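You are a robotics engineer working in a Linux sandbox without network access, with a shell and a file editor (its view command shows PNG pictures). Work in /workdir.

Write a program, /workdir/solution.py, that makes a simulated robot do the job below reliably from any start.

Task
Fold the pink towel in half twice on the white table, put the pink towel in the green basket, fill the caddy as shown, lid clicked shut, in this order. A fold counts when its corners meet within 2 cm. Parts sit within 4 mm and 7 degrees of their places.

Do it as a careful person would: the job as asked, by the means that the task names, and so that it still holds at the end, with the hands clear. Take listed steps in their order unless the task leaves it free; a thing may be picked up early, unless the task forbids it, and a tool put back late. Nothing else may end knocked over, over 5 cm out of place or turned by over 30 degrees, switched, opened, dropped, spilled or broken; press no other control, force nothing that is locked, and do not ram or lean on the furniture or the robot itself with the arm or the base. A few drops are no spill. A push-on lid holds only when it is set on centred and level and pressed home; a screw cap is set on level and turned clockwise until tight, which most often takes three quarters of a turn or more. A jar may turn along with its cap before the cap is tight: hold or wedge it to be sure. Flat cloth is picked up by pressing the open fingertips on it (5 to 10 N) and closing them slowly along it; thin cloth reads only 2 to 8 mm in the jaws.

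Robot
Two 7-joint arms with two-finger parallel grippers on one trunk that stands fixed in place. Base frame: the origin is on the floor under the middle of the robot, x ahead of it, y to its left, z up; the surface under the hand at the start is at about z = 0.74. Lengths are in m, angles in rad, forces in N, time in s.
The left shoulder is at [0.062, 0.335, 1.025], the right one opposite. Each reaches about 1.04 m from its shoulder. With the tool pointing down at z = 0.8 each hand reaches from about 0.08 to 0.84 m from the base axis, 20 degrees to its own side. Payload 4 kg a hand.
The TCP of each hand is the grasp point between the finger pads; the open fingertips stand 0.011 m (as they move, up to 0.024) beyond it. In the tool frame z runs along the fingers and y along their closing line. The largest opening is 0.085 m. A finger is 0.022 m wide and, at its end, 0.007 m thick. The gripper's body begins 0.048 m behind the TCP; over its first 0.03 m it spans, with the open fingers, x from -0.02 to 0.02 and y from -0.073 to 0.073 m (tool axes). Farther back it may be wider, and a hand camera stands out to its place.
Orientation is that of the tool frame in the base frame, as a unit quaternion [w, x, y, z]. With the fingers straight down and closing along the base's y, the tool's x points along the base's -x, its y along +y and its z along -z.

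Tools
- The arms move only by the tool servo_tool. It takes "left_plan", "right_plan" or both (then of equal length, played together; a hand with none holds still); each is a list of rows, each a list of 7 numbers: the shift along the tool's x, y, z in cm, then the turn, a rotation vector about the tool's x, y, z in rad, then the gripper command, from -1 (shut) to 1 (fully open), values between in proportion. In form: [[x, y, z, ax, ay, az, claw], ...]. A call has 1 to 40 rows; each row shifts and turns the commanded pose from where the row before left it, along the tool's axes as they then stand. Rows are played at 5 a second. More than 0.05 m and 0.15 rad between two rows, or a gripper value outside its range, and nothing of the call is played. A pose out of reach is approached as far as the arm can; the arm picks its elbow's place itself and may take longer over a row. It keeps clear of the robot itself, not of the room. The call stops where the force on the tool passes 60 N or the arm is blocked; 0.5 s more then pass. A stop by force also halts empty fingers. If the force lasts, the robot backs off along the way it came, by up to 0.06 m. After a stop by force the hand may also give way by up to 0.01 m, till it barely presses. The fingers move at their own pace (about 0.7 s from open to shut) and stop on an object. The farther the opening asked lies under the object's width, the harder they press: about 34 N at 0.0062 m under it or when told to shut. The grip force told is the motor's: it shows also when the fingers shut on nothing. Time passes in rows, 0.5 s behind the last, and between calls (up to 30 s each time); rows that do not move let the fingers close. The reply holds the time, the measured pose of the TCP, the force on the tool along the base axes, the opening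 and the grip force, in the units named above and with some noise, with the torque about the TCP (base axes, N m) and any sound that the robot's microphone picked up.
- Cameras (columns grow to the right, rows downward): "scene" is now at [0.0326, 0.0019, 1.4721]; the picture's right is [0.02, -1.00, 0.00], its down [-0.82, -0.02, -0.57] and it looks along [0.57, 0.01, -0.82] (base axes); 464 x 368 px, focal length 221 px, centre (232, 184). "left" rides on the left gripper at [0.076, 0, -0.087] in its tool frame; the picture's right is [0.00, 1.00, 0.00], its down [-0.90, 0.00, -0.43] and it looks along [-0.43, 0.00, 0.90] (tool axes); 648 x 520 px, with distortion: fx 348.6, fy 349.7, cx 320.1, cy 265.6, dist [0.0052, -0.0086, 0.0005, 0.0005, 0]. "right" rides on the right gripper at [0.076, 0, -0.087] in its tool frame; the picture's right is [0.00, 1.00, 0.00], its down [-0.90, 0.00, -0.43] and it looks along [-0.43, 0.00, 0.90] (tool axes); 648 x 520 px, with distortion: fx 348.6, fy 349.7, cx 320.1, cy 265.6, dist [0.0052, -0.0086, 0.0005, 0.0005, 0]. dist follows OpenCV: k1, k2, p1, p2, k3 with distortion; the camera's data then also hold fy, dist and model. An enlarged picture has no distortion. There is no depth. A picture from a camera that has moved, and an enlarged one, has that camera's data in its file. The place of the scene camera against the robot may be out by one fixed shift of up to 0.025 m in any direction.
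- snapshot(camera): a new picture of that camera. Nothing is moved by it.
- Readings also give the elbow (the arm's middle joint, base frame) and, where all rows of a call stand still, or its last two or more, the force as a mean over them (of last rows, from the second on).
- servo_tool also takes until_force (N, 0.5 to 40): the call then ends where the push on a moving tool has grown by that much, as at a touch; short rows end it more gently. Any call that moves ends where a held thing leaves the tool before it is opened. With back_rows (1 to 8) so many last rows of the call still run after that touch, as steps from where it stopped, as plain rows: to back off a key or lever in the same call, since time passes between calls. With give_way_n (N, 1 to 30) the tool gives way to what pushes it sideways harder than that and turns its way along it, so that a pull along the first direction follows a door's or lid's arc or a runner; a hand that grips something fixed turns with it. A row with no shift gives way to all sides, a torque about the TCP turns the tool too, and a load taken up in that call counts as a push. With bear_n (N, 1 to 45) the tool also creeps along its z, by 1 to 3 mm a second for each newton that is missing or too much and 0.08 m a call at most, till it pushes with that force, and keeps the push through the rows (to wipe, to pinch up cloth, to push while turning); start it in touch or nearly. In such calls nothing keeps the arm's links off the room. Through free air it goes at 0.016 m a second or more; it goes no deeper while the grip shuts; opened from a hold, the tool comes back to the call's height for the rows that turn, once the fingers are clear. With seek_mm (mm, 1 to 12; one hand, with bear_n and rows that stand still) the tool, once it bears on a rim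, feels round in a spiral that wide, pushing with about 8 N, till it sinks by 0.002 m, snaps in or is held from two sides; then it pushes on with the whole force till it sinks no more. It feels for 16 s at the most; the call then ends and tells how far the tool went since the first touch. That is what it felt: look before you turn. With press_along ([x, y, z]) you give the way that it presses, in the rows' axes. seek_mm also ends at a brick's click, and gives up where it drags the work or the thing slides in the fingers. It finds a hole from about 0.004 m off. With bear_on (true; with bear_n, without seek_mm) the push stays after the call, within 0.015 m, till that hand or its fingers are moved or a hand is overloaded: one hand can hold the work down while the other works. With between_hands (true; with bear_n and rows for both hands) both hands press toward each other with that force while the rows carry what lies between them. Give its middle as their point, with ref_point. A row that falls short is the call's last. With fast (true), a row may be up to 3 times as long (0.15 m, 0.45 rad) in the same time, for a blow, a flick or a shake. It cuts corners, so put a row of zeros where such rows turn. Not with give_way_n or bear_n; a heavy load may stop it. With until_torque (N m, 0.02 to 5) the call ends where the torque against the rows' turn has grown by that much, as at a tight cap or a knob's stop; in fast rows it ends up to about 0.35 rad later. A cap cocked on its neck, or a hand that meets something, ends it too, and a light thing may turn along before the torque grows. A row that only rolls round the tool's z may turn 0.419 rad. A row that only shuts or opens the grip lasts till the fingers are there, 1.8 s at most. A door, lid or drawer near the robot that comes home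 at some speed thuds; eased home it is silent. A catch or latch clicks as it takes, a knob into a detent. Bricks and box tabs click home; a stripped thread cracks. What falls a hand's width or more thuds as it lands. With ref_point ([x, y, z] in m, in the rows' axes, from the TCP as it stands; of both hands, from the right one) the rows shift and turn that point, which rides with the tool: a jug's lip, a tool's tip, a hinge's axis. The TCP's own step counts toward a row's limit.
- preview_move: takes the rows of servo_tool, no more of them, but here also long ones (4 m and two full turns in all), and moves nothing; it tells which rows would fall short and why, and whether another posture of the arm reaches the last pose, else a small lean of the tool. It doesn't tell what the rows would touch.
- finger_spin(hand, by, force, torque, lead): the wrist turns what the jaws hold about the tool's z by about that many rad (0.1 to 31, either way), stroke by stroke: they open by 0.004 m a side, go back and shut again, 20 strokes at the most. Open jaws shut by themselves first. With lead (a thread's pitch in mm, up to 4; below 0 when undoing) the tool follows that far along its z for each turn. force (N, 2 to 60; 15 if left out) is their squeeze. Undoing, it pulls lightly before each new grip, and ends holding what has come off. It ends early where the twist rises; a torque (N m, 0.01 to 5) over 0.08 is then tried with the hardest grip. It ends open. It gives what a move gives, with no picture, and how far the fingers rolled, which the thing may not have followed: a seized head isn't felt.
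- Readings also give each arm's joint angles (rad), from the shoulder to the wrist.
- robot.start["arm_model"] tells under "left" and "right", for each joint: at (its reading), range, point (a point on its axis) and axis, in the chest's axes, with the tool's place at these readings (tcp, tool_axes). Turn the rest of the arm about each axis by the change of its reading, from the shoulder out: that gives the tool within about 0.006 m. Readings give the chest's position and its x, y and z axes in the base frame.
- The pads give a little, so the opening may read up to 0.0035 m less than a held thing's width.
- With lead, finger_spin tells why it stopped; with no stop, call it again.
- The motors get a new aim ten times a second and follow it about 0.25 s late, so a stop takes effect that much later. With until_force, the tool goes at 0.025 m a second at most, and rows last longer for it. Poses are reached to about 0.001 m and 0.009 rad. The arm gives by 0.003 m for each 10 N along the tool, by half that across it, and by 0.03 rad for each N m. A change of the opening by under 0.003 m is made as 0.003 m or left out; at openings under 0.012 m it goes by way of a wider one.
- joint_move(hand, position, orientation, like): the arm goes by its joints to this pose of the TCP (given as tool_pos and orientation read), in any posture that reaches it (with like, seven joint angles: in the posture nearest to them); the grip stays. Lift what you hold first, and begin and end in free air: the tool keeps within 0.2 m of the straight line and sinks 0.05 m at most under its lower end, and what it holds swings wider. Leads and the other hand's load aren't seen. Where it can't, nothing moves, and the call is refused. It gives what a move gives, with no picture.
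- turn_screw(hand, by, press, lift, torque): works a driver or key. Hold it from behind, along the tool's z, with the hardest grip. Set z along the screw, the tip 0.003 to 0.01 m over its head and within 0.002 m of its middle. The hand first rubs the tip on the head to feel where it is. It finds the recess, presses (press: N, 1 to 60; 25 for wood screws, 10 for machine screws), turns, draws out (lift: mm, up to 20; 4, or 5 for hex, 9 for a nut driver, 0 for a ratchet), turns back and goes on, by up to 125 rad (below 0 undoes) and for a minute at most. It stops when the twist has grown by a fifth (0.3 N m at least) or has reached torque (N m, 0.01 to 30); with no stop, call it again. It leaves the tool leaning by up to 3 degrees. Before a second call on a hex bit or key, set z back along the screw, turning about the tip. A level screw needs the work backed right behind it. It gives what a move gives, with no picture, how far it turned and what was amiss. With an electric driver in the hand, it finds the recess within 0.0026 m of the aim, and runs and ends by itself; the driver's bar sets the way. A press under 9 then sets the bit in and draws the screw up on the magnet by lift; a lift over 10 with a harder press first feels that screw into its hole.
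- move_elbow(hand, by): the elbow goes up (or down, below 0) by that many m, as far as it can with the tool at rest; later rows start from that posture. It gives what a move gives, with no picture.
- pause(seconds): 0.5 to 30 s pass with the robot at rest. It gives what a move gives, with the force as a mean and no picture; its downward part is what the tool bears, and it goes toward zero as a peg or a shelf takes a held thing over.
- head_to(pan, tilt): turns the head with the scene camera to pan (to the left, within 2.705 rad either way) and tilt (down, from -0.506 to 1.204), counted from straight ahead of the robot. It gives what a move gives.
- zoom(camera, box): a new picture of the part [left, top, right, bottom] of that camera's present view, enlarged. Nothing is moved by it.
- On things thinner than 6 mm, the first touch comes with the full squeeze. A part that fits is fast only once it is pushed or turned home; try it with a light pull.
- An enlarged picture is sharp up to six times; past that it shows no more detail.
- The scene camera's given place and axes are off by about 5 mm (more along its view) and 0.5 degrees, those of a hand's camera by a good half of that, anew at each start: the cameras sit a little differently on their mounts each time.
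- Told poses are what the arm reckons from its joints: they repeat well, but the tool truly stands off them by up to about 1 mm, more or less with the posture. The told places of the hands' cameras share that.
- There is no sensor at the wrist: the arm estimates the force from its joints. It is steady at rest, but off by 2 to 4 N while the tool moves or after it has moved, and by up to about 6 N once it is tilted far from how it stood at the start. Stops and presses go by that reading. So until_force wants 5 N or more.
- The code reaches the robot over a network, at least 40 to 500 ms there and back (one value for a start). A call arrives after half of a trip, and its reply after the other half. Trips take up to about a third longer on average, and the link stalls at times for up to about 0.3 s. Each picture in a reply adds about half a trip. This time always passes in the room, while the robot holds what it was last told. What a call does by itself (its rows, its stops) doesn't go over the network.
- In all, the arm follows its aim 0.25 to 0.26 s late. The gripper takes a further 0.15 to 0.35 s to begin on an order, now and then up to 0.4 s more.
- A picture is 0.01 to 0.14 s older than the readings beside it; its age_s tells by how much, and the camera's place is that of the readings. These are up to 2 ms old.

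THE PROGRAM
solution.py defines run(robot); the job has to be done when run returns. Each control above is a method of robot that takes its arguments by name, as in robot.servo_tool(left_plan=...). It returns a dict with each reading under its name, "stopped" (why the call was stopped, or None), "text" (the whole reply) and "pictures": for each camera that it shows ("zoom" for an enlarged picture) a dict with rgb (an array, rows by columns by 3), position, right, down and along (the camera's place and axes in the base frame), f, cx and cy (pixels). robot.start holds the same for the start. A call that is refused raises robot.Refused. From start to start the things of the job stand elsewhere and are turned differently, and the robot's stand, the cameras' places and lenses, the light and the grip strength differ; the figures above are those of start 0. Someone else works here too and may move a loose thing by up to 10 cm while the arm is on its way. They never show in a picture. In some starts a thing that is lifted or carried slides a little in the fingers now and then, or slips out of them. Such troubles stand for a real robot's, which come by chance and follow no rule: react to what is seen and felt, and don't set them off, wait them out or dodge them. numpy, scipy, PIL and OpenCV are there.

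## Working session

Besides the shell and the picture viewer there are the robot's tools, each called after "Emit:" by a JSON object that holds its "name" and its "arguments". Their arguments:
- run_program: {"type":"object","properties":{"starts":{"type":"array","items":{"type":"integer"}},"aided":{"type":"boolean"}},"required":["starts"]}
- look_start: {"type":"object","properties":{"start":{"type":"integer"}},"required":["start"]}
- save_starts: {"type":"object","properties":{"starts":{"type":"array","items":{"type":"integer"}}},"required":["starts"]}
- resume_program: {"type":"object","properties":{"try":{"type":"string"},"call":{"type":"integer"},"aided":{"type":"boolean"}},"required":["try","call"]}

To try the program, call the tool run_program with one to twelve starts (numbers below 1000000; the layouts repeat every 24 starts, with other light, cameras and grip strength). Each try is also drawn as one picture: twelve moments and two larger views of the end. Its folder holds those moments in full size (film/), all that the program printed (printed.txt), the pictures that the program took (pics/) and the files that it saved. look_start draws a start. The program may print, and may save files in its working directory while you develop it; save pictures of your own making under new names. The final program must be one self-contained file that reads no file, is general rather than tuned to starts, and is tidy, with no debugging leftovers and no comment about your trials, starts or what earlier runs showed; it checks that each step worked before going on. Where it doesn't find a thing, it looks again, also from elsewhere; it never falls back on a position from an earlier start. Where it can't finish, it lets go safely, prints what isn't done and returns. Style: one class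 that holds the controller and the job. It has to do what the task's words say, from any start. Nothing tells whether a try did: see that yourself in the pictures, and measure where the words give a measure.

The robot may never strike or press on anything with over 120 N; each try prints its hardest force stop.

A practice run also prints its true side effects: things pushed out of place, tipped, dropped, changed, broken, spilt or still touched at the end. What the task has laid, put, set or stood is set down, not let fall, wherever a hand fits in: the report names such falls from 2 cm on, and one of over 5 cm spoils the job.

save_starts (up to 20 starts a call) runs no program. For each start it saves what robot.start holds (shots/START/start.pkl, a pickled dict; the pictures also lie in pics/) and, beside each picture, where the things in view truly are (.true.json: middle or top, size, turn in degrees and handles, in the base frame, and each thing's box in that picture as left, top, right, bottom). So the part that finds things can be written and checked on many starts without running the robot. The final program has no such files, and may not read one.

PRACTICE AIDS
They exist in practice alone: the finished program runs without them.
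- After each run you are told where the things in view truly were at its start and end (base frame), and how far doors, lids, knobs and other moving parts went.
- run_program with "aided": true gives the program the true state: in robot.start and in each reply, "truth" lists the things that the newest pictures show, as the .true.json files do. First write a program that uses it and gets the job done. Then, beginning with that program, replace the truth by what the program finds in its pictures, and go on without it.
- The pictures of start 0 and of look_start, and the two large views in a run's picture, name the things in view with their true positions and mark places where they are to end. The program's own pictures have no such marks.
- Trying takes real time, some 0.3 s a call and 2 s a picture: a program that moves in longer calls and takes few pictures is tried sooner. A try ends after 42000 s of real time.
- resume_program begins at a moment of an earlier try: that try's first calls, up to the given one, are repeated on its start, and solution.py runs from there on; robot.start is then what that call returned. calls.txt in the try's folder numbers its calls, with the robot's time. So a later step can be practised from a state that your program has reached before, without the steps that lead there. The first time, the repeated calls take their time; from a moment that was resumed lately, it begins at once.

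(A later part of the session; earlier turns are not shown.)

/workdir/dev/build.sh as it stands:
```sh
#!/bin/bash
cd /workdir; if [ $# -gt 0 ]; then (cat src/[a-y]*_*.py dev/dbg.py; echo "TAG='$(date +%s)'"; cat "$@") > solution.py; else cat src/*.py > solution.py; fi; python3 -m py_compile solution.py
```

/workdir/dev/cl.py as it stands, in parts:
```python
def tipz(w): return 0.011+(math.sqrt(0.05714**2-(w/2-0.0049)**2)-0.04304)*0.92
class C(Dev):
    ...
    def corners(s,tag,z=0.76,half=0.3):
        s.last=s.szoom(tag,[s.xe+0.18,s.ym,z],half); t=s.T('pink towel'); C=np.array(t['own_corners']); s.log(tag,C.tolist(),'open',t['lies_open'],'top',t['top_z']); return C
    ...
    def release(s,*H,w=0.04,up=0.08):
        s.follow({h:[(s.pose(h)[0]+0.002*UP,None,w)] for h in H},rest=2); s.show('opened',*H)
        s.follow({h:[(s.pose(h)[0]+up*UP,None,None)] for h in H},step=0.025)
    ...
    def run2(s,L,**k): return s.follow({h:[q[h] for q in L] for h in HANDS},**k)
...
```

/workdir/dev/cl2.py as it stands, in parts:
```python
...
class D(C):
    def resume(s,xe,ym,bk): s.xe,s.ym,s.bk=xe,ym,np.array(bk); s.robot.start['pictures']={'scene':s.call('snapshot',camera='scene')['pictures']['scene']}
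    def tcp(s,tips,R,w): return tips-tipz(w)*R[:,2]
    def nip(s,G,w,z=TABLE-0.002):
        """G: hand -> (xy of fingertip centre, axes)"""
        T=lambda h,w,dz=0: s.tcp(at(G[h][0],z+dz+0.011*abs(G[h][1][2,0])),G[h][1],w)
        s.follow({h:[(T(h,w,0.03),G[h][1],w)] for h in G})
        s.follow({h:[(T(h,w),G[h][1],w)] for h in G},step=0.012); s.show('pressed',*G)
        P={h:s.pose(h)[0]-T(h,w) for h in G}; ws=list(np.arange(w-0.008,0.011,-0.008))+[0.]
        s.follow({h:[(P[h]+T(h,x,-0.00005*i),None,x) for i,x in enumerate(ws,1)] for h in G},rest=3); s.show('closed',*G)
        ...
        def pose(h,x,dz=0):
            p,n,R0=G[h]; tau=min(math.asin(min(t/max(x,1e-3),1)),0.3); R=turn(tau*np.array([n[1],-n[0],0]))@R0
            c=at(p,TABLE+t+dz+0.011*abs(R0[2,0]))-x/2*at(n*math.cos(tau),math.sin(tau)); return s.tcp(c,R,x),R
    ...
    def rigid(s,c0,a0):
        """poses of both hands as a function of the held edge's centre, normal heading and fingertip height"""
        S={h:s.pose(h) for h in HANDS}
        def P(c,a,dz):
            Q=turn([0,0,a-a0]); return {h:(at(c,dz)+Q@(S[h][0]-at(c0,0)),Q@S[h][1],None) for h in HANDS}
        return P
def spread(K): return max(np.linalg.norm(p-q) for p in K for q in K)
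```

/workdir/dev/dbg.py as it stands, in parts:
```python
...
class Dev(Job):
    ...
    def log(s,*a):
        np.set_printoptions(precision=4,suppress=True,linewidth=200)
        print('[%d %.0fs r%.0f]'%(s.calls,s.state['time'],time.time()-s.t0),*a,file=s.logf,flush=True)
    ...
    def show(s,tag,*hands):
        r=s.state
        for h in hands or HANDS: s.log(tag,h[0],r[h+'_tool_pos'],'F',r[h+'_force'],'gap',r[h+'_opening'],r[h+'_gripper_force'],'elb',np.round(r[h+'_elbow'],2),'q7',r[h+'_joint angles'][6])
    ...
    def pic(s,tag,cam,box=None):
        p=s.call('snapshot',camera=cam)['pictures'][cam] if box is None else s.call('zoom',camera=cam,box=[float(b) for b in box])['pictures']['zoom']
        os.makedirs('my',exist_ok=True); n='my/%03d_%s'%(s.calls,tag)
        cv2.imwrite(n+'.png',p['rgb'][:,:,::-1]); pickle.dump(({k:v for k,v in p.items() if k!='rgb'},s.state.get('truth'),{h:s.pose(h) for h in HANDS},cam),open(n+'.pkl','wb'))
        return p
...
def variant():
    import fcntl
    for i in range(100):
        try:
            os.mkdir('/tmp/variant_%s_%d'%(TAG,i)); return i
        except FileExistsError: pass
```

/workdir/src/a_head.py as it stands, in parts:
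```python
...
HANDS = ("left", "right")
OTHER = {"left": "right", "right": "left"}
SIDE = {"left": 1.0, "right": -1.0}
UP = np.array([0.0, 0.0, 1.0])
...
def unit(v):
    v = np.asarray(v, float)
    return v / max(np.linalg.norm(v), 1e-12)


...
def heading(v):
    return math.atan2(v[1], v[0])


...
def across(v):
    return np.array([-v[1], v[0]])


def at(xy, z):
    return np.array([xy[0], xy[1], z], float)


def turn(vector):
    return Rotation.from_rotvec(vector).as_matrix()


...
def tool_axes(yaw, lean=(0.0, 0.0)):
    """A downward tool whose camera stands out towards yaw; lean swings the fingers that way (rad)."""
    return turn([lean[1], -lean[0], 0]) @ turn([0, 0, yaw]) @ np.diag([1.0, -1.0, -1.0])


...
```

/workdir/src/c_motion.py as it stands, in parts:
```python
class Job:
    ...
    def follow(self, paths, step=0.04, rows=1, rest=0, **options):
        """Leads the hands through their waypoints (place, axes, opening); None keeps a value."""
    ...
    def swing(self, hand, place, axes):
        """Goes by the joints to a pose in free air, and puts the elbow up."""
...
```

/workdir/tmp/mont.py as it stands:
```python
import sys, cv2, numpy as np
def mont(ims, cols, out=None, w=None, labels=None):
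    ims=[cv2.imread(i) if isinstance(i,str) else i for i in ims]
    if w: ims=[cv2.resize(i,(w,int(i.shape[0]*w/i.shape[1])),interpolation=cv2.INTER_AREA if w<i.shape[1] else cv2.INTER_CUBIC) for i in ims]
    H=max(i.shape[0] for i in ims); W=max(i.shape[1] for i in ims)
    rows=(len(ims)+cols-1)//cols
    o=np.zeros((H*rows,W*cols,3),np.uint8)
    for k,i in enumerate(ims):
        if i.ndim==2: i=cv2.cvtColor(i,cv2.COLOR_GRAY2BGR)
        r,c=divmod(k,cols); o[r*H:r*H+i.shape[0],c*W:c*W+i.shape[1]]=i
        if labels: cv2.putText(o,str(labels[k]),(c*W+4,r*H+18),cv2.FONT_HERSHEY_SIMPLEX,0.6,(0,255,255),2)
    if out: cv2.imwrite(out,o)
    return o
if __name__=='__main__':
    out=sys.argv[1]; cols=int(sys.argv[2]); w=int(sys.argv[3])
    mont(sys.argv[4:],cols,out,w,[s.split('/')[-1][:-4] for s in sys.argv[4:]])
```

View /workdir/tmp/m.png

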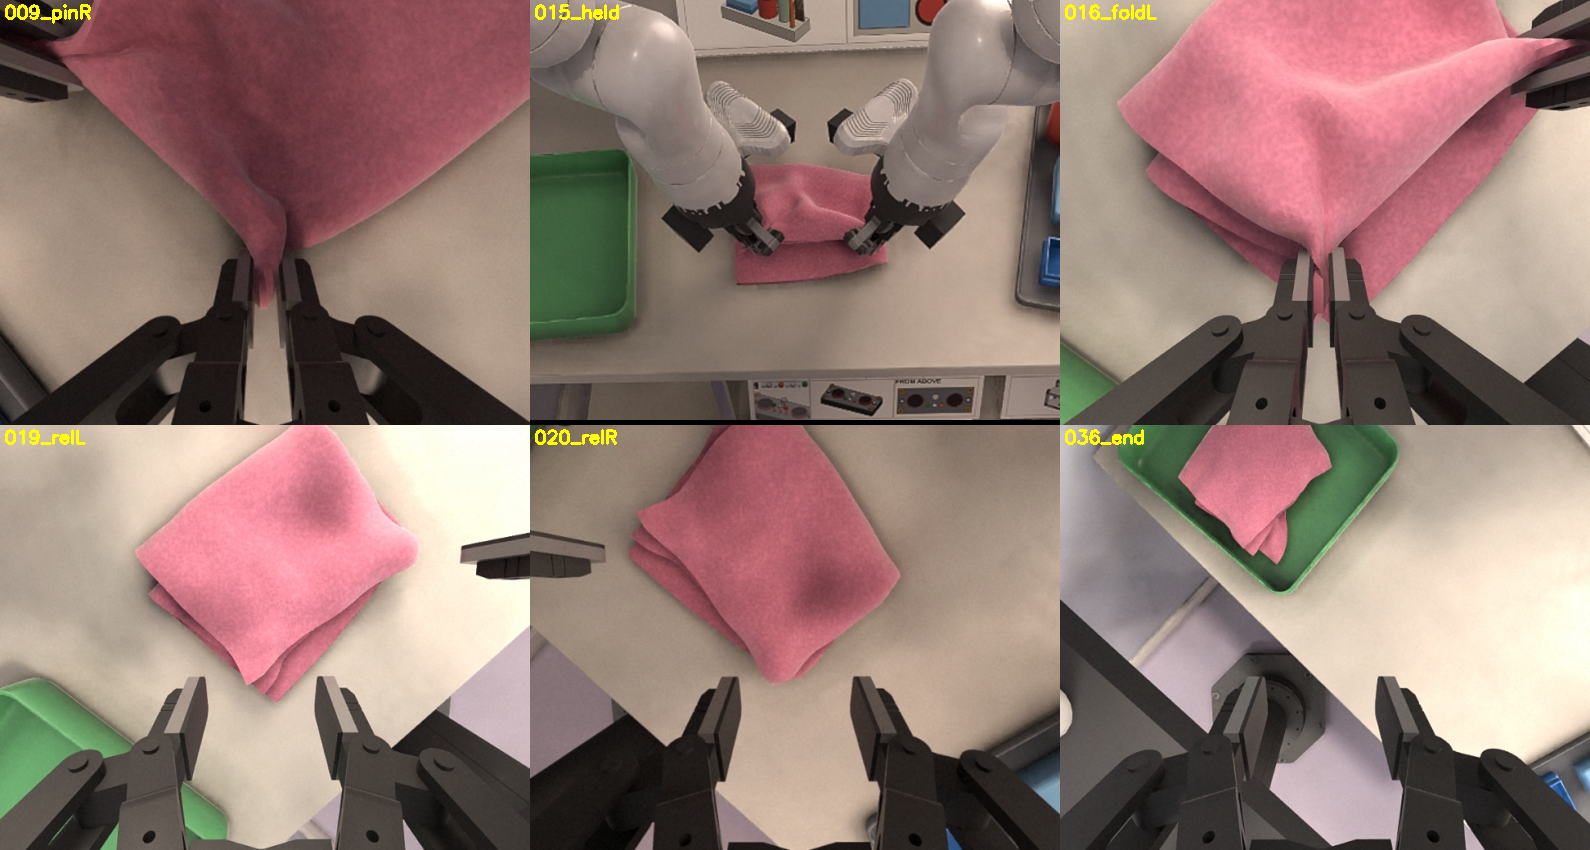

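```bash
cd /workdir && cat > dev/g1.py <<'EOF'
def run(robot):
    s=D(robot); V=variant(); s.log('variant',V); s.resume(0.38,0.02,[0.515,0.326,0.76]); xe,ym=s.xe,s.ym
    K=s.corners('fold1')[:,:2]; order=np.argsort(K[:,1]); Rr=K[order[:2]].mean(0); L=K[order[2:]].mean(0); n=unit(L-Rr); f=-across(n)
    W=np.linalg.norm(L-Rr); Rr=Rr-0.003*f-0.002*n
    lean0,pitch,yawing,bite=[(0.3,0,0,0.024),(0.3,1.0,0,0.024),(0.3,0.3,1.57,0.024),(0.65,1.3,0,0.024)][V]
    Cn={'left':Rr,'right':Rr+0.165*f}; B={'left':unit(n+f),'right':unit(n-f)}
    G={h:(Cn[h]+bite*B[h],tool_axes(heading(B[h]),lean0*B[h])) for h in HANDS}
    for h in ('right','left'): s.swing(h,at(G[h][0]-0.035*B[h],0.9),G[h][1])
    s.nip(G,0.068); s.pic('pinL','left'); s.corners('pin',half=0.22)
    T0={h:s.pose(h)[0]+tipz(0)*s.pose(h)[1][:,2] for h in HANDS}
    def P(t,dz,k):
        o={}
        for h in HANDS:
            R=turn(-k*pitch*at(f,0))@G[h][1]
            if yawing: R=tool_axes(heading(B[h])-SIDE[h]*k*yawing,lean0*(B[h]@f)*f+(lean0*(B[h]@n)-k*pitch)*n)
            o[h]=(s.tcp(T0[h]+at(t*n,dz),R,0),R,None)
        return o
    Lr=W-bite*0.707*(0.8 if V==0 else 1.6)
    s.run2([P(0.012,0.04,0.1),P(0.055,0.08,0.25),P(0.115,0.095,0.5)],step=0.025); s.corners('mid',half=0.22)
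    s.run2([P(Lr-0.05,0.08,0.8),P(Lr-0.012,0.05,1),P(Lr,0.032,1)],step=0.025); s.show('folded'); s.corners('held',half=0.22); s.pic('foldL','left')
    s.follow({h:[(s.pose(h)[0]+0.002*UP,None,0.045)] for h in HANDS},rest=2); s.corners('opened',half=0.22)
    s.follow({h:[(s.pose(h)[0]+at(0.03*n,0.07),None,None)] for h in HANDS},step=0.025); s.pic('relL','left')
    s.follow({h:[(s.pose(h)[0]+at(0.12*n*(h=='left')+0.03*f*(h=='right'),0.12),None,None)] for h in HANDS},step=0.045)
    K=s.corners('fold2',half=0.16); s.log('ERR2',spread(K),spread(K[:,:2])); print(K,spread(K[:,:2]))
EOF
dev/build.sh dev/cl.py dev/cl2.py dev/g1.py
```

```text
(no output)
```

Emit:
{"name": "resume_program", "arguments": {"try": "009_start9", "call": 65, "aided": true}}

```text
start 9: the program ran to its end; ended at 182 s after 20 calls; force stops 0; side effects: none; picture: runs/018_start9/film.png
truly, at the start (base frame, m): pink towel middle [0.523, -0.013, 0.76], its own corners [[0.555, -0.006, 0.743], [0.455, 0.068, 0.746], [0.465, -0.153, 0.743], [0.629, -0.038, 0.806]], 37% lying open; white table top [0.78, -0.31, 0.74], turned -90.0 degrees; green basket top [0.505, 0.333, 0.744], turned -86.0 degrees; wash caddy middle [0.641, -0.076, 0.758], turned -145.0 degrees; blue soap dish middle [0.481, -0.28, 0.754], turned -103.0 degrees; yellow soap middle [0.456, -0.39, 0.757], turned -103.0 degrees; red tooth mug middle [0.676, -0.297, 0.788], turned -130.0 degrees; toothpaste tube middle [0.674, -0.391, 0.806], turned -39.0 degrees; wooden comb middle [0.6, -0.425, 0.819], turned -103.0 degrees; orange toothbrush middle [0.649, -0.452, 0.833], turned -103.0 degrees; soap dish lid middle [0.578, -0.294, 0.755], turned 168.0 degrees; grey toiletries tray middle [0.561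, -0.355, 0.762], turned -103.0 degrees; green basket middle [0.505, 0.333, 0.76], turned -86.0 degrees
truly, at the end (base frame, m): pink towel middle [0.491, 0.128, 0.755], its own corners [[0.419, 0.183, 0.795], [0.414, 0.131, 0.749], [0.409, 0.138, 0.743], [0.405, 0.184, 0.78]], 28% lying open; green basket top [0.515, 0.326, 0.744], turned -85.0 degrees; wash caddy middle [0.449, -0.684, 0.758], turned -145.0 degrees; blue soap dish middle [0.481, -0.28, 0.754], turned -103.0 degrees; toothpaste tube middle [0.674, -0.391, 0.806], turned -39.0 degrees; wooden comb middle [0.6, -0.425, 0.819], turned -103.0 degrees; orange toothbrush middle [0.649, -0.452, 0.833], turned -103.0 degrees; soap dish lid middle [0.578, -0.294, 0.755], turned 168.0 degrees; green basket middle [0.515, 0.326, 0.76], turned -85.0 degrees; wash caddy leaflet middle [0.92, -0.036, 0.873], turned -88.0 degrees
[[0.419 0.183 0.795]
 [0.414 0.131 0.749]
 [0.409 0.138 0.743]
 [0.405 0.184 0.78 ]] 0.05375872022286243
```

Emit:
{"name": "resume_program", "arguments": {"try": "009_start9", "call": 65, "aided": true}}

```text
start 9: the program ran to its end; ended at 181 s after 20 calls; force stops 0; side effects: none; picture: runs/019_start9/film.png
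truly, at the start (base frame, m): pink towel middle [0.523, -0.013, 0.76], its own corners [[0.555, -0.006, 0.743], [0.455, 0.068, 0.746], [0.465, -0.153, 0.743], [0.629, -0.038, 0.806]], 37% lying open; white table top [0.78, -0.31, 0.74], turned -90.0 degrees; green basket top [0.505, 0.333, 0.744], turned -86.0 degrees; wash caddy middle [0.641, -0.076, 0.758], turned -145.0 degrees; blue soap dish middle [0.481, -0.28, 0.754], turned -103.0 degrees; yellow soap middle [0.456, -0.39, 0.757], turned -103.0 degrees; red tooth mug middle [0.676, -0.297, 0.788], turned -130.0 degrees; toothpaste tube middle [0.674, -0.391, 0.806], turned -39.0 degrees; wooden comb middle [0.6, -0.425, 0.819], turned -103.0 degrees; orange toothbrush middle [0.649, -0.452, 0.833], turned -103.0 degrees; soap dish lid middle [0.578, -0.294, 0.755], turned 168.0 degrees; grey toiletries tray middle [0.561, -0.355, 0.762], turned -103.0 degrees; green basket middle [0.505, 0.333, 0.76], turned -86.0 degrees
truly, at the end (base frame, m): pink towel middle [0.488, 0.055, 0.757], its own corners [[0.412, 0.03, 0.789], [0.417, 0.127, 0.756], [0.411, 0.136, 0.743], [0.405, 0.016, 0.788]], 28% lying open; green basket top [0.515, 0.326, 0.744], turned -85.0 degrees; wash caddy middle [0.449, -0.684, 0.758], turned -145.0 degrees; blue soap dish middle [0.481, -0.28, 0.754], turned -103.0 degrees; yellow soap middle [0.456, -0.39, 0.757], turned -103.0 degrees; red tooth mug middle [0.676, -0.297, 0.788], turned -130.0 degrees; toothpaste tube middle [0.674, -0.391, 0.806], turned -39.0 degrees; wooden comb middle [0.6, -0.425, 0.819], turned -103.0 degrees; orange toothbrush middle [0.649, -0.452, 0.833], turned -103.0 degrees; soap dish lid middle [0.578, -0.294, 0.755], turned 168.0 degrees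; green basket middle [0.515, 0.326, 0.76], turned -85.0 degrees; wash caddy leaflet middle [0.92, -0.036, 0.873], turned -88.0 degrees; grey toiletries tray middle [0.561, -0.355, 0.762], turned -103.0 degrees
[[0.412 0.03  0.789]
 [0.417 0.127 0.756]
 [0.411 0.136 0.743]
 [0.405 0.016 0.788]] 0.12014990636700472
```

Emit:
{"name": "resume_program", "arguments": {"try": "009_start9", "call": 65, "aided": true}}

```text
start 9: the program ran to its end; ended at 183 s after 20 calls; force stops 0; side effects: none; picture: runs/020_start9/film.png
truly, at the start (base frame, m): pink towel middle [0.523, -0.013, 0.76], its own corners [[0.555, -0.006, 0.743], [0.455, 0.068, 0.746], [0.465, -0.153, 0.743], [0.629, -0.038, 0.806]], 37% lying open; white table top [0.78, -0.31, 0.74], turned -90.0 degrees; green basket top [0.505, 0.333, 0.744], turned -86.0 degrees; wash caddy middle [0.641, -0.076, 0.758], turned -145.0 degrees; blue soap dish middle [0.481, -0.28, 0.754], turned -103.0 degrees; yellow soap middle [0.456, -0.39, 0.757], turned -103.0 degrees; red tooth mug middle [0.676, -0.297, 0.788], turned -130.0 degrees; toothpaste tube middle [0.674, -0.391, 0.806], turned -39.0 degrees; wooden comb middle [0.6, -0.425, 0.819], turned -103.0 degrees; orange toothbrush middle [0.649, -0.452, 0.833], turned -103.0 degrees; soap dish lid middle [0.578, -0.294, 0.755], turned 168.0 degrees; grey toiletries tray middle [0.561, -0.355, 0.762], turned -103.0 degrees; green basket middle [0.505, 0.333, 0.76], turned -86.0 degrees
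truly, at the end (base frame, m): pink towel middle [0.488, 0.095, 0.759], its own corners [[0.412, 0.087, 0.787], [0.415, 0.129, 0.75], [0.411, 0.136, 0.743], [0.405, 0.114, 0.786]], 23% lying open; green basket top [0.515, 0.326, 0.744], turned -85.0 degrees; wash caddy middle [0.449, -0.684, 0.758], turned -145.0 degrees; red tooth mug middle [0.676, -0.297, 0.788], turned -130.0 degrees; toothpaste tube middle [0.674, -0.391, 0.806], turned -39.0 degrees; wooden comb middle [0.6, -0.425, 0.819], turned -103.0 degrees; orange toothbrush middle [0.649, -0.452, 0.833], turned -103.0 degrees; soap dish lid middle [0.578, -0.294, 0.755], turned 168.0 degrees; green basket middle [0.515, 0.326, 0.76], turned -85.0 degrees; wash caddy leaflet middle [0.92, -0.036, 0.873], turned -88.0 degrees
[[0.412 0.087 0.787]
 [0.415 0.129 0.75 ]
 [0.411 0.136 0.743]
 [0.405 0.114 0.786]] 0.049010203019371396
```

Emit:
{"name": "resume_program", "arguments": {"try": "009_start9", "call": 65, "aided": true}}

```text
start 9: the program ran to its end; ended at 178 s after 21 calls; force stops 0; side effects: none; picture: runs/021_start9/film.png
truly, at the start (base frame, m): pink towel middle [0.523, -0.013, 0.76], its own corners [[0.555, -0.006, 0.743], [0.455, 0.068, 0.746], [0.465, -0.153, 0.743], [0.629, -0.038, 0.806]], 37% lying open; white table top [0.78, -0.31, 0.74], turned -90.0 degrees; green basket top [0.505, 0.333, 0.744], turned -86.0 degrees; wash caddy middle [0.641, -0.076, 0.758], turned -145.0 degrees; blue soap dish middle [0.481, -0.28, 0.754], turned -103.0 degrees; yellow soap middle [0.456, -0.39, 0.757], turned -103.0 degrees; red tooth mug middle [0.676, -0.297, 0.788], turned -130.0 degrees; toothpaste tube middle [0.674, -0.391, 0.806], turned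 -39.0 degrees; wooden comb middle [0.6, -0.425, 0.819], turned -103.0 degrees; orange toothbrush middle [0.649, -0.452, 0.833], turned -103.0 degrees; soap dish lid middle [0.578, -0.294, 0.755], turned 168.0 degrees; grey toiletries tray middle [0.561, -0.355, 0.762], turned -103.0 degrees; green basket middle [0.505, 0.333, 0.76], turned -86.0 degrees
truly, at the end (base frame, m): pink towel middle [0.489, 0.041, 0.751], its own corners [[0.422, 0.073, 0.758], [0.415, 0.13, 0.756], [0.409, 0.139, 0.743], [0.402, 0.037, 0.762]], 36% lying open; green basket top [0.515, 0.326, 0.744], turned -85.0 degrees; wash caddy middle [0.449, -0.684, 0.758], turned -145.0 degrees; blue soap dish middle [0.481, -0.28, 0.754], turned -103.0 degrees; red tooth mug middle [0.676, -0.297, 0.788], turned -130.0 degrees; toothpaste tube middle [0.674, -0.391, 0.806], turned -39.0 degrees; wooden comb middle [0.6, -0.425, 0.819], turned -103.0 degrees; orange toothbrush middle [0.649, -0.452, 0.833], turned -103.0 degrees; soap dish lid middle [0.578, -0.294, 0.755], turned 168.0 degrees; green basket middle [0.515, 0.326, 0.76], turned -85.0 degrees; wash caddy leaflet middle [0.92, -0.036, 0.873], turned -88.0 degrees; grey toiletries tray middle [0.561, -0.355, 0.762], turned -103.0 degrees
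[[0.422 0.073 0.758]
 [0.415 0.13  0.756]
 [0.409 0.139 0.743]
 [0.402 0.037 0.762]] 0.1022399139279763
```

```bash
cd /workdir; for r in 018 019 020 021; do grep -E 'closed|pin |mid|held|opened|folded|>' runs/${r}_start9/log.txt | cut -c1-175; echo; done; python3 tmp/mont.py tmp/m.png 5 320 $(for r in 018 019 020 021; do ls runs/${r}_start9/my/*_{mid,held,foldL,relL,fold2}.png; done)
```

```text
[7 170s r82] closed l [0.4202, -0.0999, 0.766] F [4.0, 0.0, 1.9] gap 0.0036 27.7 elb [0.21 0.02 1.27] q7 -1.923
[7 170s r82] closed r [0.5576, -0.099, 0.7665] F [-2.9, -1.8, 7.7] gap 0.0077 26.7 elb [ 0.4  -0.27  1.26] q7 2.15
[9 170s r90] pin [[0.419, -0.102, 0.75], [0.417, 0.127, 0.756], [0.411, 0.136, 0.743], [0.412, -0.108, 0.743]] open 0.44 top 0.77
[11 173s r125] mid [[0.418, 0.014, 0.842], [0.417, 0.128, 0.756], [0.411, 0.137, 0.743], [0.411, 0.008, 0.836]] open 0.26 top 0.858
[12 175s r152] folded l [0.4218, 0.1335, 0.7988] F [3.2, -0.2, -0.7] gap 0.0036 27.6 elb [0.22 0.14 1.37] q7 -1.759
[12 175s r152] folded r [0.559, 0.1354, 0.7984] F [-3.5, -2.0, 0.7] gap 0.0077 26.3 elb [ 0.39 -0.12  1.18] q7 1.765
[13 175s r156] held [[0.42, 0.132, 0.782], [0.415, 0.132, 0.751], [0.409, 0.139, 0.743], [0.413, 0.126, 0.776]] open 0.23 top 0.799
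[16 178s r180] opened [[0.419, 0.179, 0.794], [0.414, 0.131, 0.749], [0.409, 0.138, 0.743], [0.414, 0.153, 0.789]] open 0.28 top 0.799
[19 182s r194]   > servo_tool ['right hand out of reach, approached as far as the arm can: row 2 (row 2: joint 4 at its end (1 is at the shoulder); short by 0.026 m and 0.0 ra

[7 170s r102] closed l [0.4205, -0.0997, 0.766] F [5.3, -0.2, 1.9] gap 0.0036 27.7 elb [0.21 0.02 1.27] q7 -1.923
[7 170s r102] closed r [0.5581, -0.0995, 0.7665] F [-2.7, -1.4, 7.1] gap 0.0077 27.4 elb [ 0.4  -0.27  1.26] q7 2.154
[9 170s r109] pin [[0.418, -0.102, 0.749], [0.417, 0.127, 0.756], [0.411, 0.135, 0.743], [0.412, -0.108, 0.745]] open 0.44 top 0.77
[11 174s r140] mid [[0.419, 0.017, 0.846], [0.417, 0.127, 0.756], [0.411, 0.136, 0.743], [0.413, 0.011, 0.846]] open 0.26 top 0.851
[12 175s r151]   > servo_tool ['right hand out of reach, approached as far as the arm can: row 1 (row 1: joint 6 at its end (1 is at the shoulder); short by 0.017 m and 0.087 
[12 175s r151] folded l [0.4219, 0.0465, 0.8551] F [3.2, 0.8, -1.2] gap 0.0032 27.6 elb [0.25 0.3  1.4 ] q7 -1.244
[12 175s r151] folded r [0.5588, 0.0324, 0.8563] F [-2.5, -1.3, 1.2] gap 0.0071 27.3 elb [ 0.38 -0.08  1.11] q7 1.656
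[13 175s r155] held [[0.419, 0.035, 0.842], [0.417, 0.127, 0.756], [0.411, 0.136, 0.743], [0.414, 0.029, 0.843]] open 0.26 top 0.85
[16 178s r177] opened [[0.412, 0.03, 0.789], [0.417, 0.127, 0.756], [0.411, 0.136, 0.743], [0.405, 0.016, 0.788]] open 0.28 top 0.811
[17 179s r180]   > servo_tool ['right hand out of reach, approached as far as the arm can: row 1 (row 1: joint 6 at its end (1 is at the shoulder); short by 0.017 m and 0.0 ra
[19 180s r184]   > servo_tool ['right hand out of reach, approached as far as the arm can: row 1 (row 1: joint 4, 6 at its end (1 is at the shoulder); short by 0.031 m and 0.0

[7 170s r97] closed l [0.4205, -0.0997, 0.766] F [5.3, -0.2, 1.9] gap 0.0036 27.7 elb [0.21 0.02 1.27] q7 -1.923
[7 170s r97] closed r [0.5581, -0.0995, 0.7665] F [-2.7, -1.4, 7.1] gap 0.0077 27.4 elb [ 0.4  -0.27  1.26] q7 2.154
[9 170s r106] pin [[0.418, -0.102, 0.749], [0.417, 0.127, 0.756], [0.411, 0.135, 0.743], [0.412, -0.108, 0.745]] open 0.44 top 0.77
[11 173s r139] mid [[0.414, 0.019, 0.844], [0.417, 0.127, 0.756], [0.411, 0.136, 0.743], [0.408, 0.02, 0.842]] open 0.27 top 0.859
[12 176s r167]   > servo_tool ['right hand out of reach, approached as far as the arm can: row 7 (row 7: joint 7 at its end (1 is at the shoulder); short by 0.013 m and 0.087 
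[12 176s r167] folded l [0.4253, 0.1157, 0.818] F [6.7, -1.8, 0.0] gap 0.0032 27.6 elb [0.26 0.27 1.39] q7 -0.267
[12 176s r167] folded r [0.5567, 0.1092, 0.8238] F [-5.1, 0.4, 2.1] gap 0.0071 27.3 elb [ 0.4  -0.09  1.11] q7 3.054
[13 176s r171] held [[0.423, 0.12, 0.802], [0.417, 0.127, 0.756], [0.411, 0.136, 0.743], [0.419, 0.124, 0.8]] open 0.2 top 0.824
[16 179s r192] opened [[0.421, 0.116, 0.8], [0.417, 0.127, 0.756], [0.411, 0.136, 0.743], [0.418, 0.123, 0.798]] open 0.2 top 0.82
[17 180s r201]   > servo_tool ['right hand out of reach, approached as far as the arm can: row 1 (row 1: joint 7 at its end (1 is at the shoulder); short by 0.009 m and 0.0 ra
[19 182s r210]   > servo_tool ['right hand out of reach, approached as far as the arm can: row 1 (row 1: joint 7 at its end (1 is at the shoulder); short by 0.027 m and 0.0 ra

[8 168s r72] closed l [0.4128, -0.1046, 0.7653] F [-1.1, -0.9, 3.1] gap 0.0036 27.7 elb [ 0.21 -0.01  1.22] q7 -2.358
[8 168s r72] closed r [0.5635, -0.1062, 0.7659] F [-0.8, -3.9, 7.5] gap 0.0071 16.1 elb [ 0.45 -0.33  1.19] q7 2.278
[10 168s r80] pin [[0.418, -0.1, 0.747], [0.415, 0.129, 0.756], [0.408, 0.138, 0.743], [0.409, -0.108, 0.742]] open 0.47 top 0.764
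[11 171s r107]   > servo_tool ['right hand out of reach, approached as far as the arm can: row 8 (row 8: joint 6 at its end (1 is at the shoulder); short by 0.019 m and 0.087 
[12 171s r110] mid [[0.419, 0.018, 0.843], [0.415, 0.13, 0.756], [0.409, 0.139, 0.743], [0.411, 0.01, 0.845]] open 0.31 top 0.848
[13 173s r122]   > servo_tool ['right hand out of reach, approached as far as the arm can: row 1 (row 1: joint 6 at its end (1 is at the shoulder); short by 0.02 m and 0.122 r
[13 173s r122] folded l [0.415, 0.0397, 0.857] F [3.0, -0.7, -1.7] gap 0.0027 27.6 elb [0.15 0.18 1.4 ] q7 -2.885
[13 173s r122] folded r [0.5613, 0.0061, 0.8555] F [-0.9, -1.7, 1.1] gap 0.0068 14.9 elb [ 0.42 -0.14  1.11] q7 1.653
[14 173s r124] held [[0.42, 0.031, 0.841], [0.415, 0.13, 0.756], [0.409, 0.139, 0.743], [0.412, 0.023, 0.844]] open 0.31 top 0.847
[17 175s r141] opened [[0.422, 0.073, 0.758], [0.415, 0.13, 0.756], [0.409, 0.139, 0.743], [0.402, 0.037, 0.762]] open 0.36 top 0.793
[18 176s r143]   > servo_tool ['right hand out of reach, approached as far as the arm can: row 1 (row 1: joint 6 at its end (1 is at the shoulder); short by 0.014 m and 0.0 ra
[20 178s r148]   > servo_tool ['right hand out of reach, approached as far as the arm can: row 1 (row 1: joint 6 at its end (1 is at the shoulder); short by 0.025 m and 0.0 ra
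```

View /workdir/tmp/m.png

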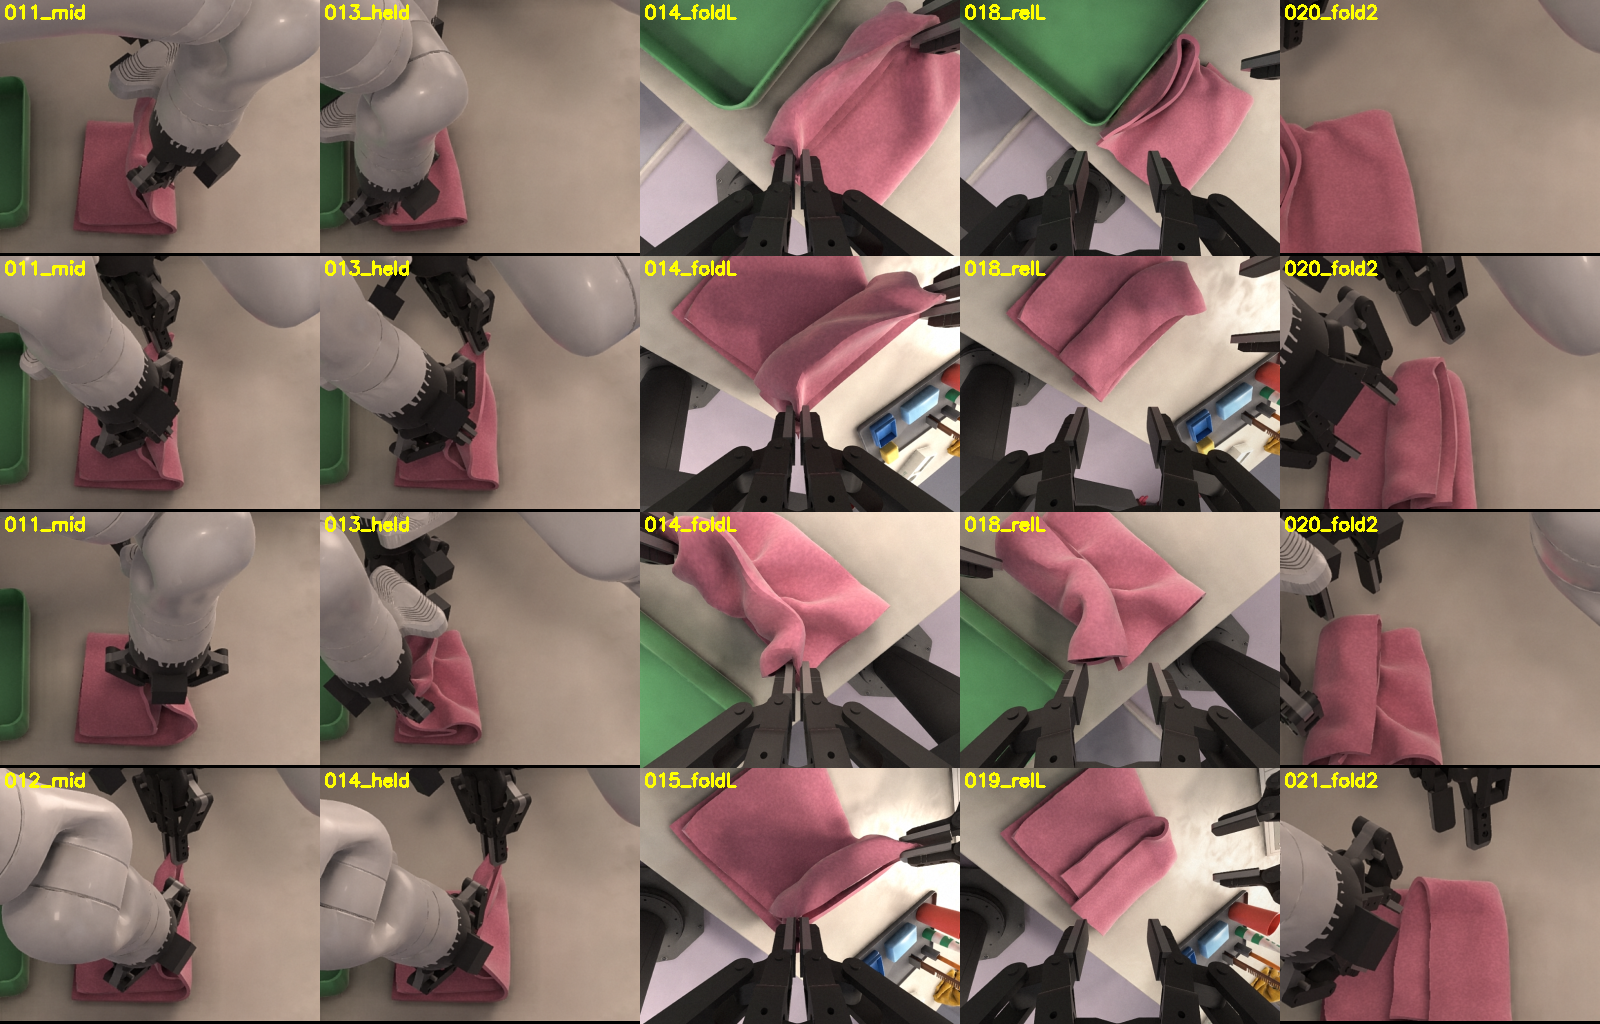

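```bash
cd /workdir && cat > dev/g2.py <<'EOF'
def run(robot):
    s=D(robot); V=variant(); s.log('variant',V); s.resume(0.38,0.02,[0.515,0.326,0.76]); xe,ym=s.xe,s.ym
    K=s.corners('fold1')[:,:2]; order=np.argsort(K[:,1]); Rr=K[order[:2]].mean(0); L=K[order[2:]].mean(0); n=unit(L-Rr); f=-across(n)
    Rr=Rr-0.005*f-0.003*n; bite=0.027
    if V==0:
        Cn={'right':Rr,'left':Rr+0.165*f}; B={'right':unit(n+f),'left':unit(n-f)}
        G={'right':(Cn['right']+bite*B['right'],tool_axes(heading(B['right']),0.3*B['right'])),'left':(Cn['left']+bite*B['left'],tool_axes(heading(-B['left']),0.15*B['left']))}
        order=('left','right')
    else:
        Cn={'left':Rr,'right':Rr+0.165*f}; B={'left':unit(n+f),'right':unit(n-f)}
        G={h:(Cn[h]+bite*B[h],tool_axes(heading(B[h]),0.3*B[h])) for h in HANDS}; order=('right','left')
    for h in order: s.swing(h,at(G[h][0]-0.035*B[h],0.9),G[h][1])
    s.nip(G,0.068); s.corners('pin',half=0.22)
    c0=Rr+0.0825*f; a0=heading(n); P=s.rigid(c0,a0)
    if V==0:
        X=lambda x,dz:P([xe+x,ym],math.pi,dz)
        s.run2([P(c0+0.02*n,a0,0.06),P(c0+0.09*n,a0+0.5,0.18),X(0.04,0.28)],step=0.035); s.show('hang'); s.corners('hang',0.85)
        s.run2([X(0.025,0.26),X(0.04,0.23),X(0.22,0.07),X(0.33,0.02)],step=0.03); K=s.corners('laid')
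        free=K[np.argsort(K[:,0])[:2],:2].mean(0); x0=free[0]-xe
        s.run2([X(0.32,0.06),X(0.275,0.10),X(0.21,0.11),X(x0+0.09,0.08),X(x0+0.04,0.045),X(x0-0.005,0.03)],step=0.025); s.show('flipped'); s.corners('held',half=0.22)
        s.follow({h:[(s.pose(h)[0]+0.002*UP,None,0.045)] for h in HANDS},rest=2); s.corners('opened',half=0.22)
        s.follow({h:[(s.pose(h)[0]+[-0.02,0.03*SIDE[h],0.06],None,None),(s.pose(h)[0]+[-0.02,0.09*SIDE[h],0.16],None,None)] for h in HANDS},step=0.03)
        K=s.corners('flip',half=0.2)[:,:2]; top=K[[0,3]].mean(0); sg=np.sign(top[1]-ym); hs='left' if sg>0 else 'right'
        Cn={hs:top,OTHER[hs]:top-[0,sg*0.165]}; B={h:unit([1,-SIDE[h]]) for h in HANDS}
        G={h:(Cn[h]+bite*B[h],tool_axes(heading(B[h]),0.3*B[h])) for h in HANDS}
        for h in HANDS: s.swing(h,at(G[h][0]-0.035*B[h],0.9),G[h][1])
        s.nip(G,0.068); s.corners('pin2',half=0.22); P=s.rigid(top,0)
        s.run2([P(top+[0.01,0],0,0.04),P(top+[0.07,0],0,0.11),P(top+[0.16,0],0,0.12)],step=0.025); K=s.corners('back',half=0.22); low=K[[1,2],:2].mean(0)
        s.run2([P(low+[0.06,0],0,0.09),P(low+[0.02,0],0,0.05),P(low,0,0.022)],step=0.02); s.corners('held2',half=0.22)
    else:
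        X=lambda x,dz:P([xe+x,ym],0,dz)
        s.run2([P(c0+0.02*n,a0,0.06),P(c0+0.09*n,a0*0.7,0.18),X(0.04,0.28)],step=0.035); s.show('hang'); s.corners('hang',0.85)
        s.run2([X(-0.01,0.27),X(0.0,0.24),X(0.17,0.07),X(0.23,0.04),X(0.30,0.035)],step=0.03); K=s.corners('laid')
        free=K[np.argsort(K[:,0])[:2],:2].mean(0); c=free+[-0.003,-0.0825]; s.log('free',free,c)
        X=lambda x,dz:P(c+[x,0],0,dz)
        s.run2([X(0.13,0.06),X(0.06,0.055),X(0.02,0.04),X(0.0,0.02)],step=0.025); s.corners('held2',half=0.22)
    s.release('left','right',w=0.05); s.pic('relL','left')
    s.follow({h:[(s.pose(h)[0]+[0,0.1*SIDE[h],0.1],None,None)] for h in HANDS},step=0.045)
    K=s.corners('fold2',half=0.16); s.log('ERR2',spread(K),spread(K[:,:2]))
EOF
dev/build.sh dev/cl.py dev/cl2.py dev/g2.py; cat tmp/zone.py | head -40
```

```text
import sys; sys.path.insert(0,'tmp')
from truth import truth
import numpy as np, cv2
from mont import mont
def rect(t):
    a=np.radians(t['yaw']); c=np.array(t['centre'][:2]); s=np.array(t['size'][:2])/2
    R=np.array([[np.cos(a),-np.sin(a)],[np.sin(a),np.cos(a)]])
    return np.array([c+R@(s*k) for k in ((1,1),(1,-1),(-1,-1),(-1,1))])
ims=[]
for i in range(24):
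    T=truth(i); xe=T['white table']['top'][0]-0.4; ty=T['white table']['top'][1]
    im=np.full((260,440,3),255,np.uint8); S=330
    P=lambda p:(int(220-(p[1]-0.0)*S),int(255-(p[0]-0.2)*S))
    cv2.line(im,P((xe,1)),P((xe,-1)),(0,0,0),1); cv2.line(im,P((0,ty+0.8)),P((1,ty+0.8)),(0,0,0),1)
    col={'green basket':(0,160,0),'grey toiletries tray':(90,90,90),'wash caddy':(200,0,200),'wash caddy leaflet':(0,160,160),'red tooth mug':(0,0,255),'toothpaste tube':(0,200,100),'wooden comb':(0,60,120),'orange toothbrush':(0,120,255),'blue soap dish':(255,0,0),'soap dish lid':(255,180,80),'yellow soap':(0,200,230)}
    for n,c in col.items():
        if n in T: cv2.polylines(im,[np.array([P(p) for p in rect(T[n])])],True,c,1)
    K=np.array(T['pink towel']['own_corners'])
    for k,p in enumerate(K): cv2.putText(im,str(k),(P(p)[0]-4,P(p)[1]+4),0,0.45,(150,80,255),2)
    b=rect(T['green basket']); t=rect(T['grey toiletries tray'])
    bs=b[np.argsort(b[:,1])[:2]]; ts=t[np.argsort(-t[:,1])[:2]]
    f=lambda s,x: s[0,1]+(x-s[0,0])*(s[1,1]-s[0,1])/(s[1,0]-s[0,0])
    g=[f(bs,xe+d)-f(ts,xe+d) for d in (0.04,0.22)]
    cv2.putText(im,'%d gap %.2f %.2f'%(i,*g),(3,14),0,0.5,(0,0,0),1); cv2.rectangle(im,(0,0),(439,259),(0,0,0),1)
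    ims.append(im)
mont(ims,4,'tmp/a.png')
```

Emit:
{"name": "resume_program", "arguments": {"try": "009_start9", "call": 65, "aided": true}}

```text
start 9: the program ran to its end; ended at 232 s after 34 calls; force stops 0; side effects: none; picture: runs/022_start9/film.png
truly, at the start (base frame, m): pink towel middle [0.523, -0.013, 0.76], its own corners [[0.555, -0.006, 0.743], [0.455, 0.068, 0.746], [0.465, -0.153, 0.743], [0.629, -0.038, 0.806]], 37% lying open; white table top [0.78, -0.31, 0.74], turned -90.0 degrees; green basket top [0.505, 0.333, 0.744], turned -86.0 degrees; wash caddy middle [0.641, -0.076, 0.758], turned -145.0 degrees; blue soap dish middle [0.481, -0.28, 0.754], turned -103.0 degrees; yellow soap middle [0.456, -0.39, 0.757], turned -103.0 degrees; red tooth mug middle [0.676, -0.297, 0.788], turned -130.0 degrees; toothpaste tube middle [0.674, -0.391, 0.806], turned -39.0 degrees; wooden comb middle [0.6, -0.425, 0.819], turned -103.0 degrees; orange toothbrush middle [0.649, -0.452, 0.833], turned -103.0 degrees; soap dish lid middle [0.578, -0.294, 0.755], turned 168.0 degrees; grey toiletries tray middle [0.561, -0.355, 0.762], turned -103.0 degrees; green basket middle [0.505, 0.333, 0.76], turned -86.0 degrees
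truly, at the end (base frame, m): pink towel middle [0.613, 0.02, 0.755], its own corners [[0.599, -0.114, 0.745], [0.58, -0.02, 0.748], [0.566, -0.016, 0.743], [0.577, -0.057, 0.749]], 32% lying open; white table top [0.78, -0.31, 0.74], turned -90.0 degrees; green basket top [0.515, 0.326, 0.744], turned -85.0 degrees; wash caddy middle [0.449, -0.684, 0.758], turned -145.0 degrees; blue soap dish middle [0.481, -0.28, 0.754], turned -103.0 degrees; yellow soap middle [0.456, -0.39, 0.757], turned -103.0 degrees; red tooth mug middle [0.676, -0.297, 0.788], turned -130.0 degrees; toothpaste tube middle [0.674, -0.391, 0.806], turned -39.0 degrees; wooden comb middle [0.6, -0.425, 0.819], turned -103.0 degrees; orange toothbrush middle [0.649, -0.452, 0.833], turned -103.0 degrees; soap dish lid middle [0.578, -0.294, 0.755], turned 168.0 degrees; grey toiletries tray middle [0.561, -0.355, 0.762], turned -103.0 degrees; green basket middle [0.515, 0.326, 0.76], turned -85.0 degrees; wash caddy leaflet middle [0.92, -0.036, 0.873], turned -88.0 degrees
```

Emit:
{"name": "resume_program", "arguments": {"try": "009_start9", "call": 65, "aided": true}}

```text
start 9: the program ran to its end; ended at 189 s after 19 calls; force stops 0; side effects: none; picture: runs/023_start9/film.png
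truly, at the start (base frame, m): pink towel middle [0.523, -0.013, 0.76], its own corners [[0.555, -0.006, 0.743], [0.455, 0.068, 0.746], [0.465, -0.153, 0.743], [0.629, -0.038, 0.806]], 37% lying open; white table top [0.78, -0.31, 0.74], turned -90.0 degrees; green basket top [0.505, 0.333, 0.744], turned -86.0 degrees; wash caddy middle [0.641, -0.076, 0.758], turned -145.0 degrees; blue soap dish middle [0.481, -0.28, 0.754], turned -103.0 degrees; yellow soap middle [0.456, -0.39, 0.757], turned -103.0 degrees; red tooth mug middle [0.676, -0.297, 0.788], turned -130.0 degrees; toothpaste tube middle [0.674, -0.391, 0.806], turned -39.0 degrees; wooden comb middle [0.6, -0.425, 0.819], turned -103.0 degrees; orange toothbrush middle [0.649, -0.452, 0.833], turned -103.0 degrees; soap dish lid middle [0.578, -0.294, 0.755], turned 168.0 degrees; grey toiletries tray middle [0.561, -0.355, 0.762], turned -103.0 degrees; green basket middle [0.505, 0.333, 0.76], turned -86.0 degrees
truly, at the end (base frame, m): pink towel middle [0.586, -0.009, 0.754], its own corners [[0.522, 0.052, 0.758], [0.571, 0.081, 0.743], [0.512, 0.068, 0.745], [0.524, 0.064, 0.753]], 27% lying open; white table top [0.78, -0.31, 0.74], turned -90.0 degrees; green basket top [0.515, 0.326, 0.744], turned -85.0 degrees; wash caddy middle [0.449, -0.684, 0.758], turned -145.0 degrees; blue soap dish middle [0.481, -0.28, 0.754], turned -103.0 degrees; yellow soap middle [0.456, -0.39, 0.757], turned -103.0 degrees; red tooth mug middle [0.676, -0.297, 0.788], turned -130.0 degrees; toothpaste tube middle [0.674, -0.391, 0.806], turned -39.0 degrees; wooden comb middle [0.6, -0.425, 0.819], turned -103.0 degrees; orange toothbrush middle [0.649, -0.452, 0.833], turned -103.0 degrees; soap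 dish lid middle [0.578, -0.294, 0.755], turned 168.0 degrees; green basket middle [0.515, 0.326, 0.76], turned -85.0 degrees; grey toiletries tray middle [0.561, -0.355, 0.762], turned -103.0 degrees; wash caddy leaflet middle [0.92, -0.036, 0.873], turned -88.0 degrees
```

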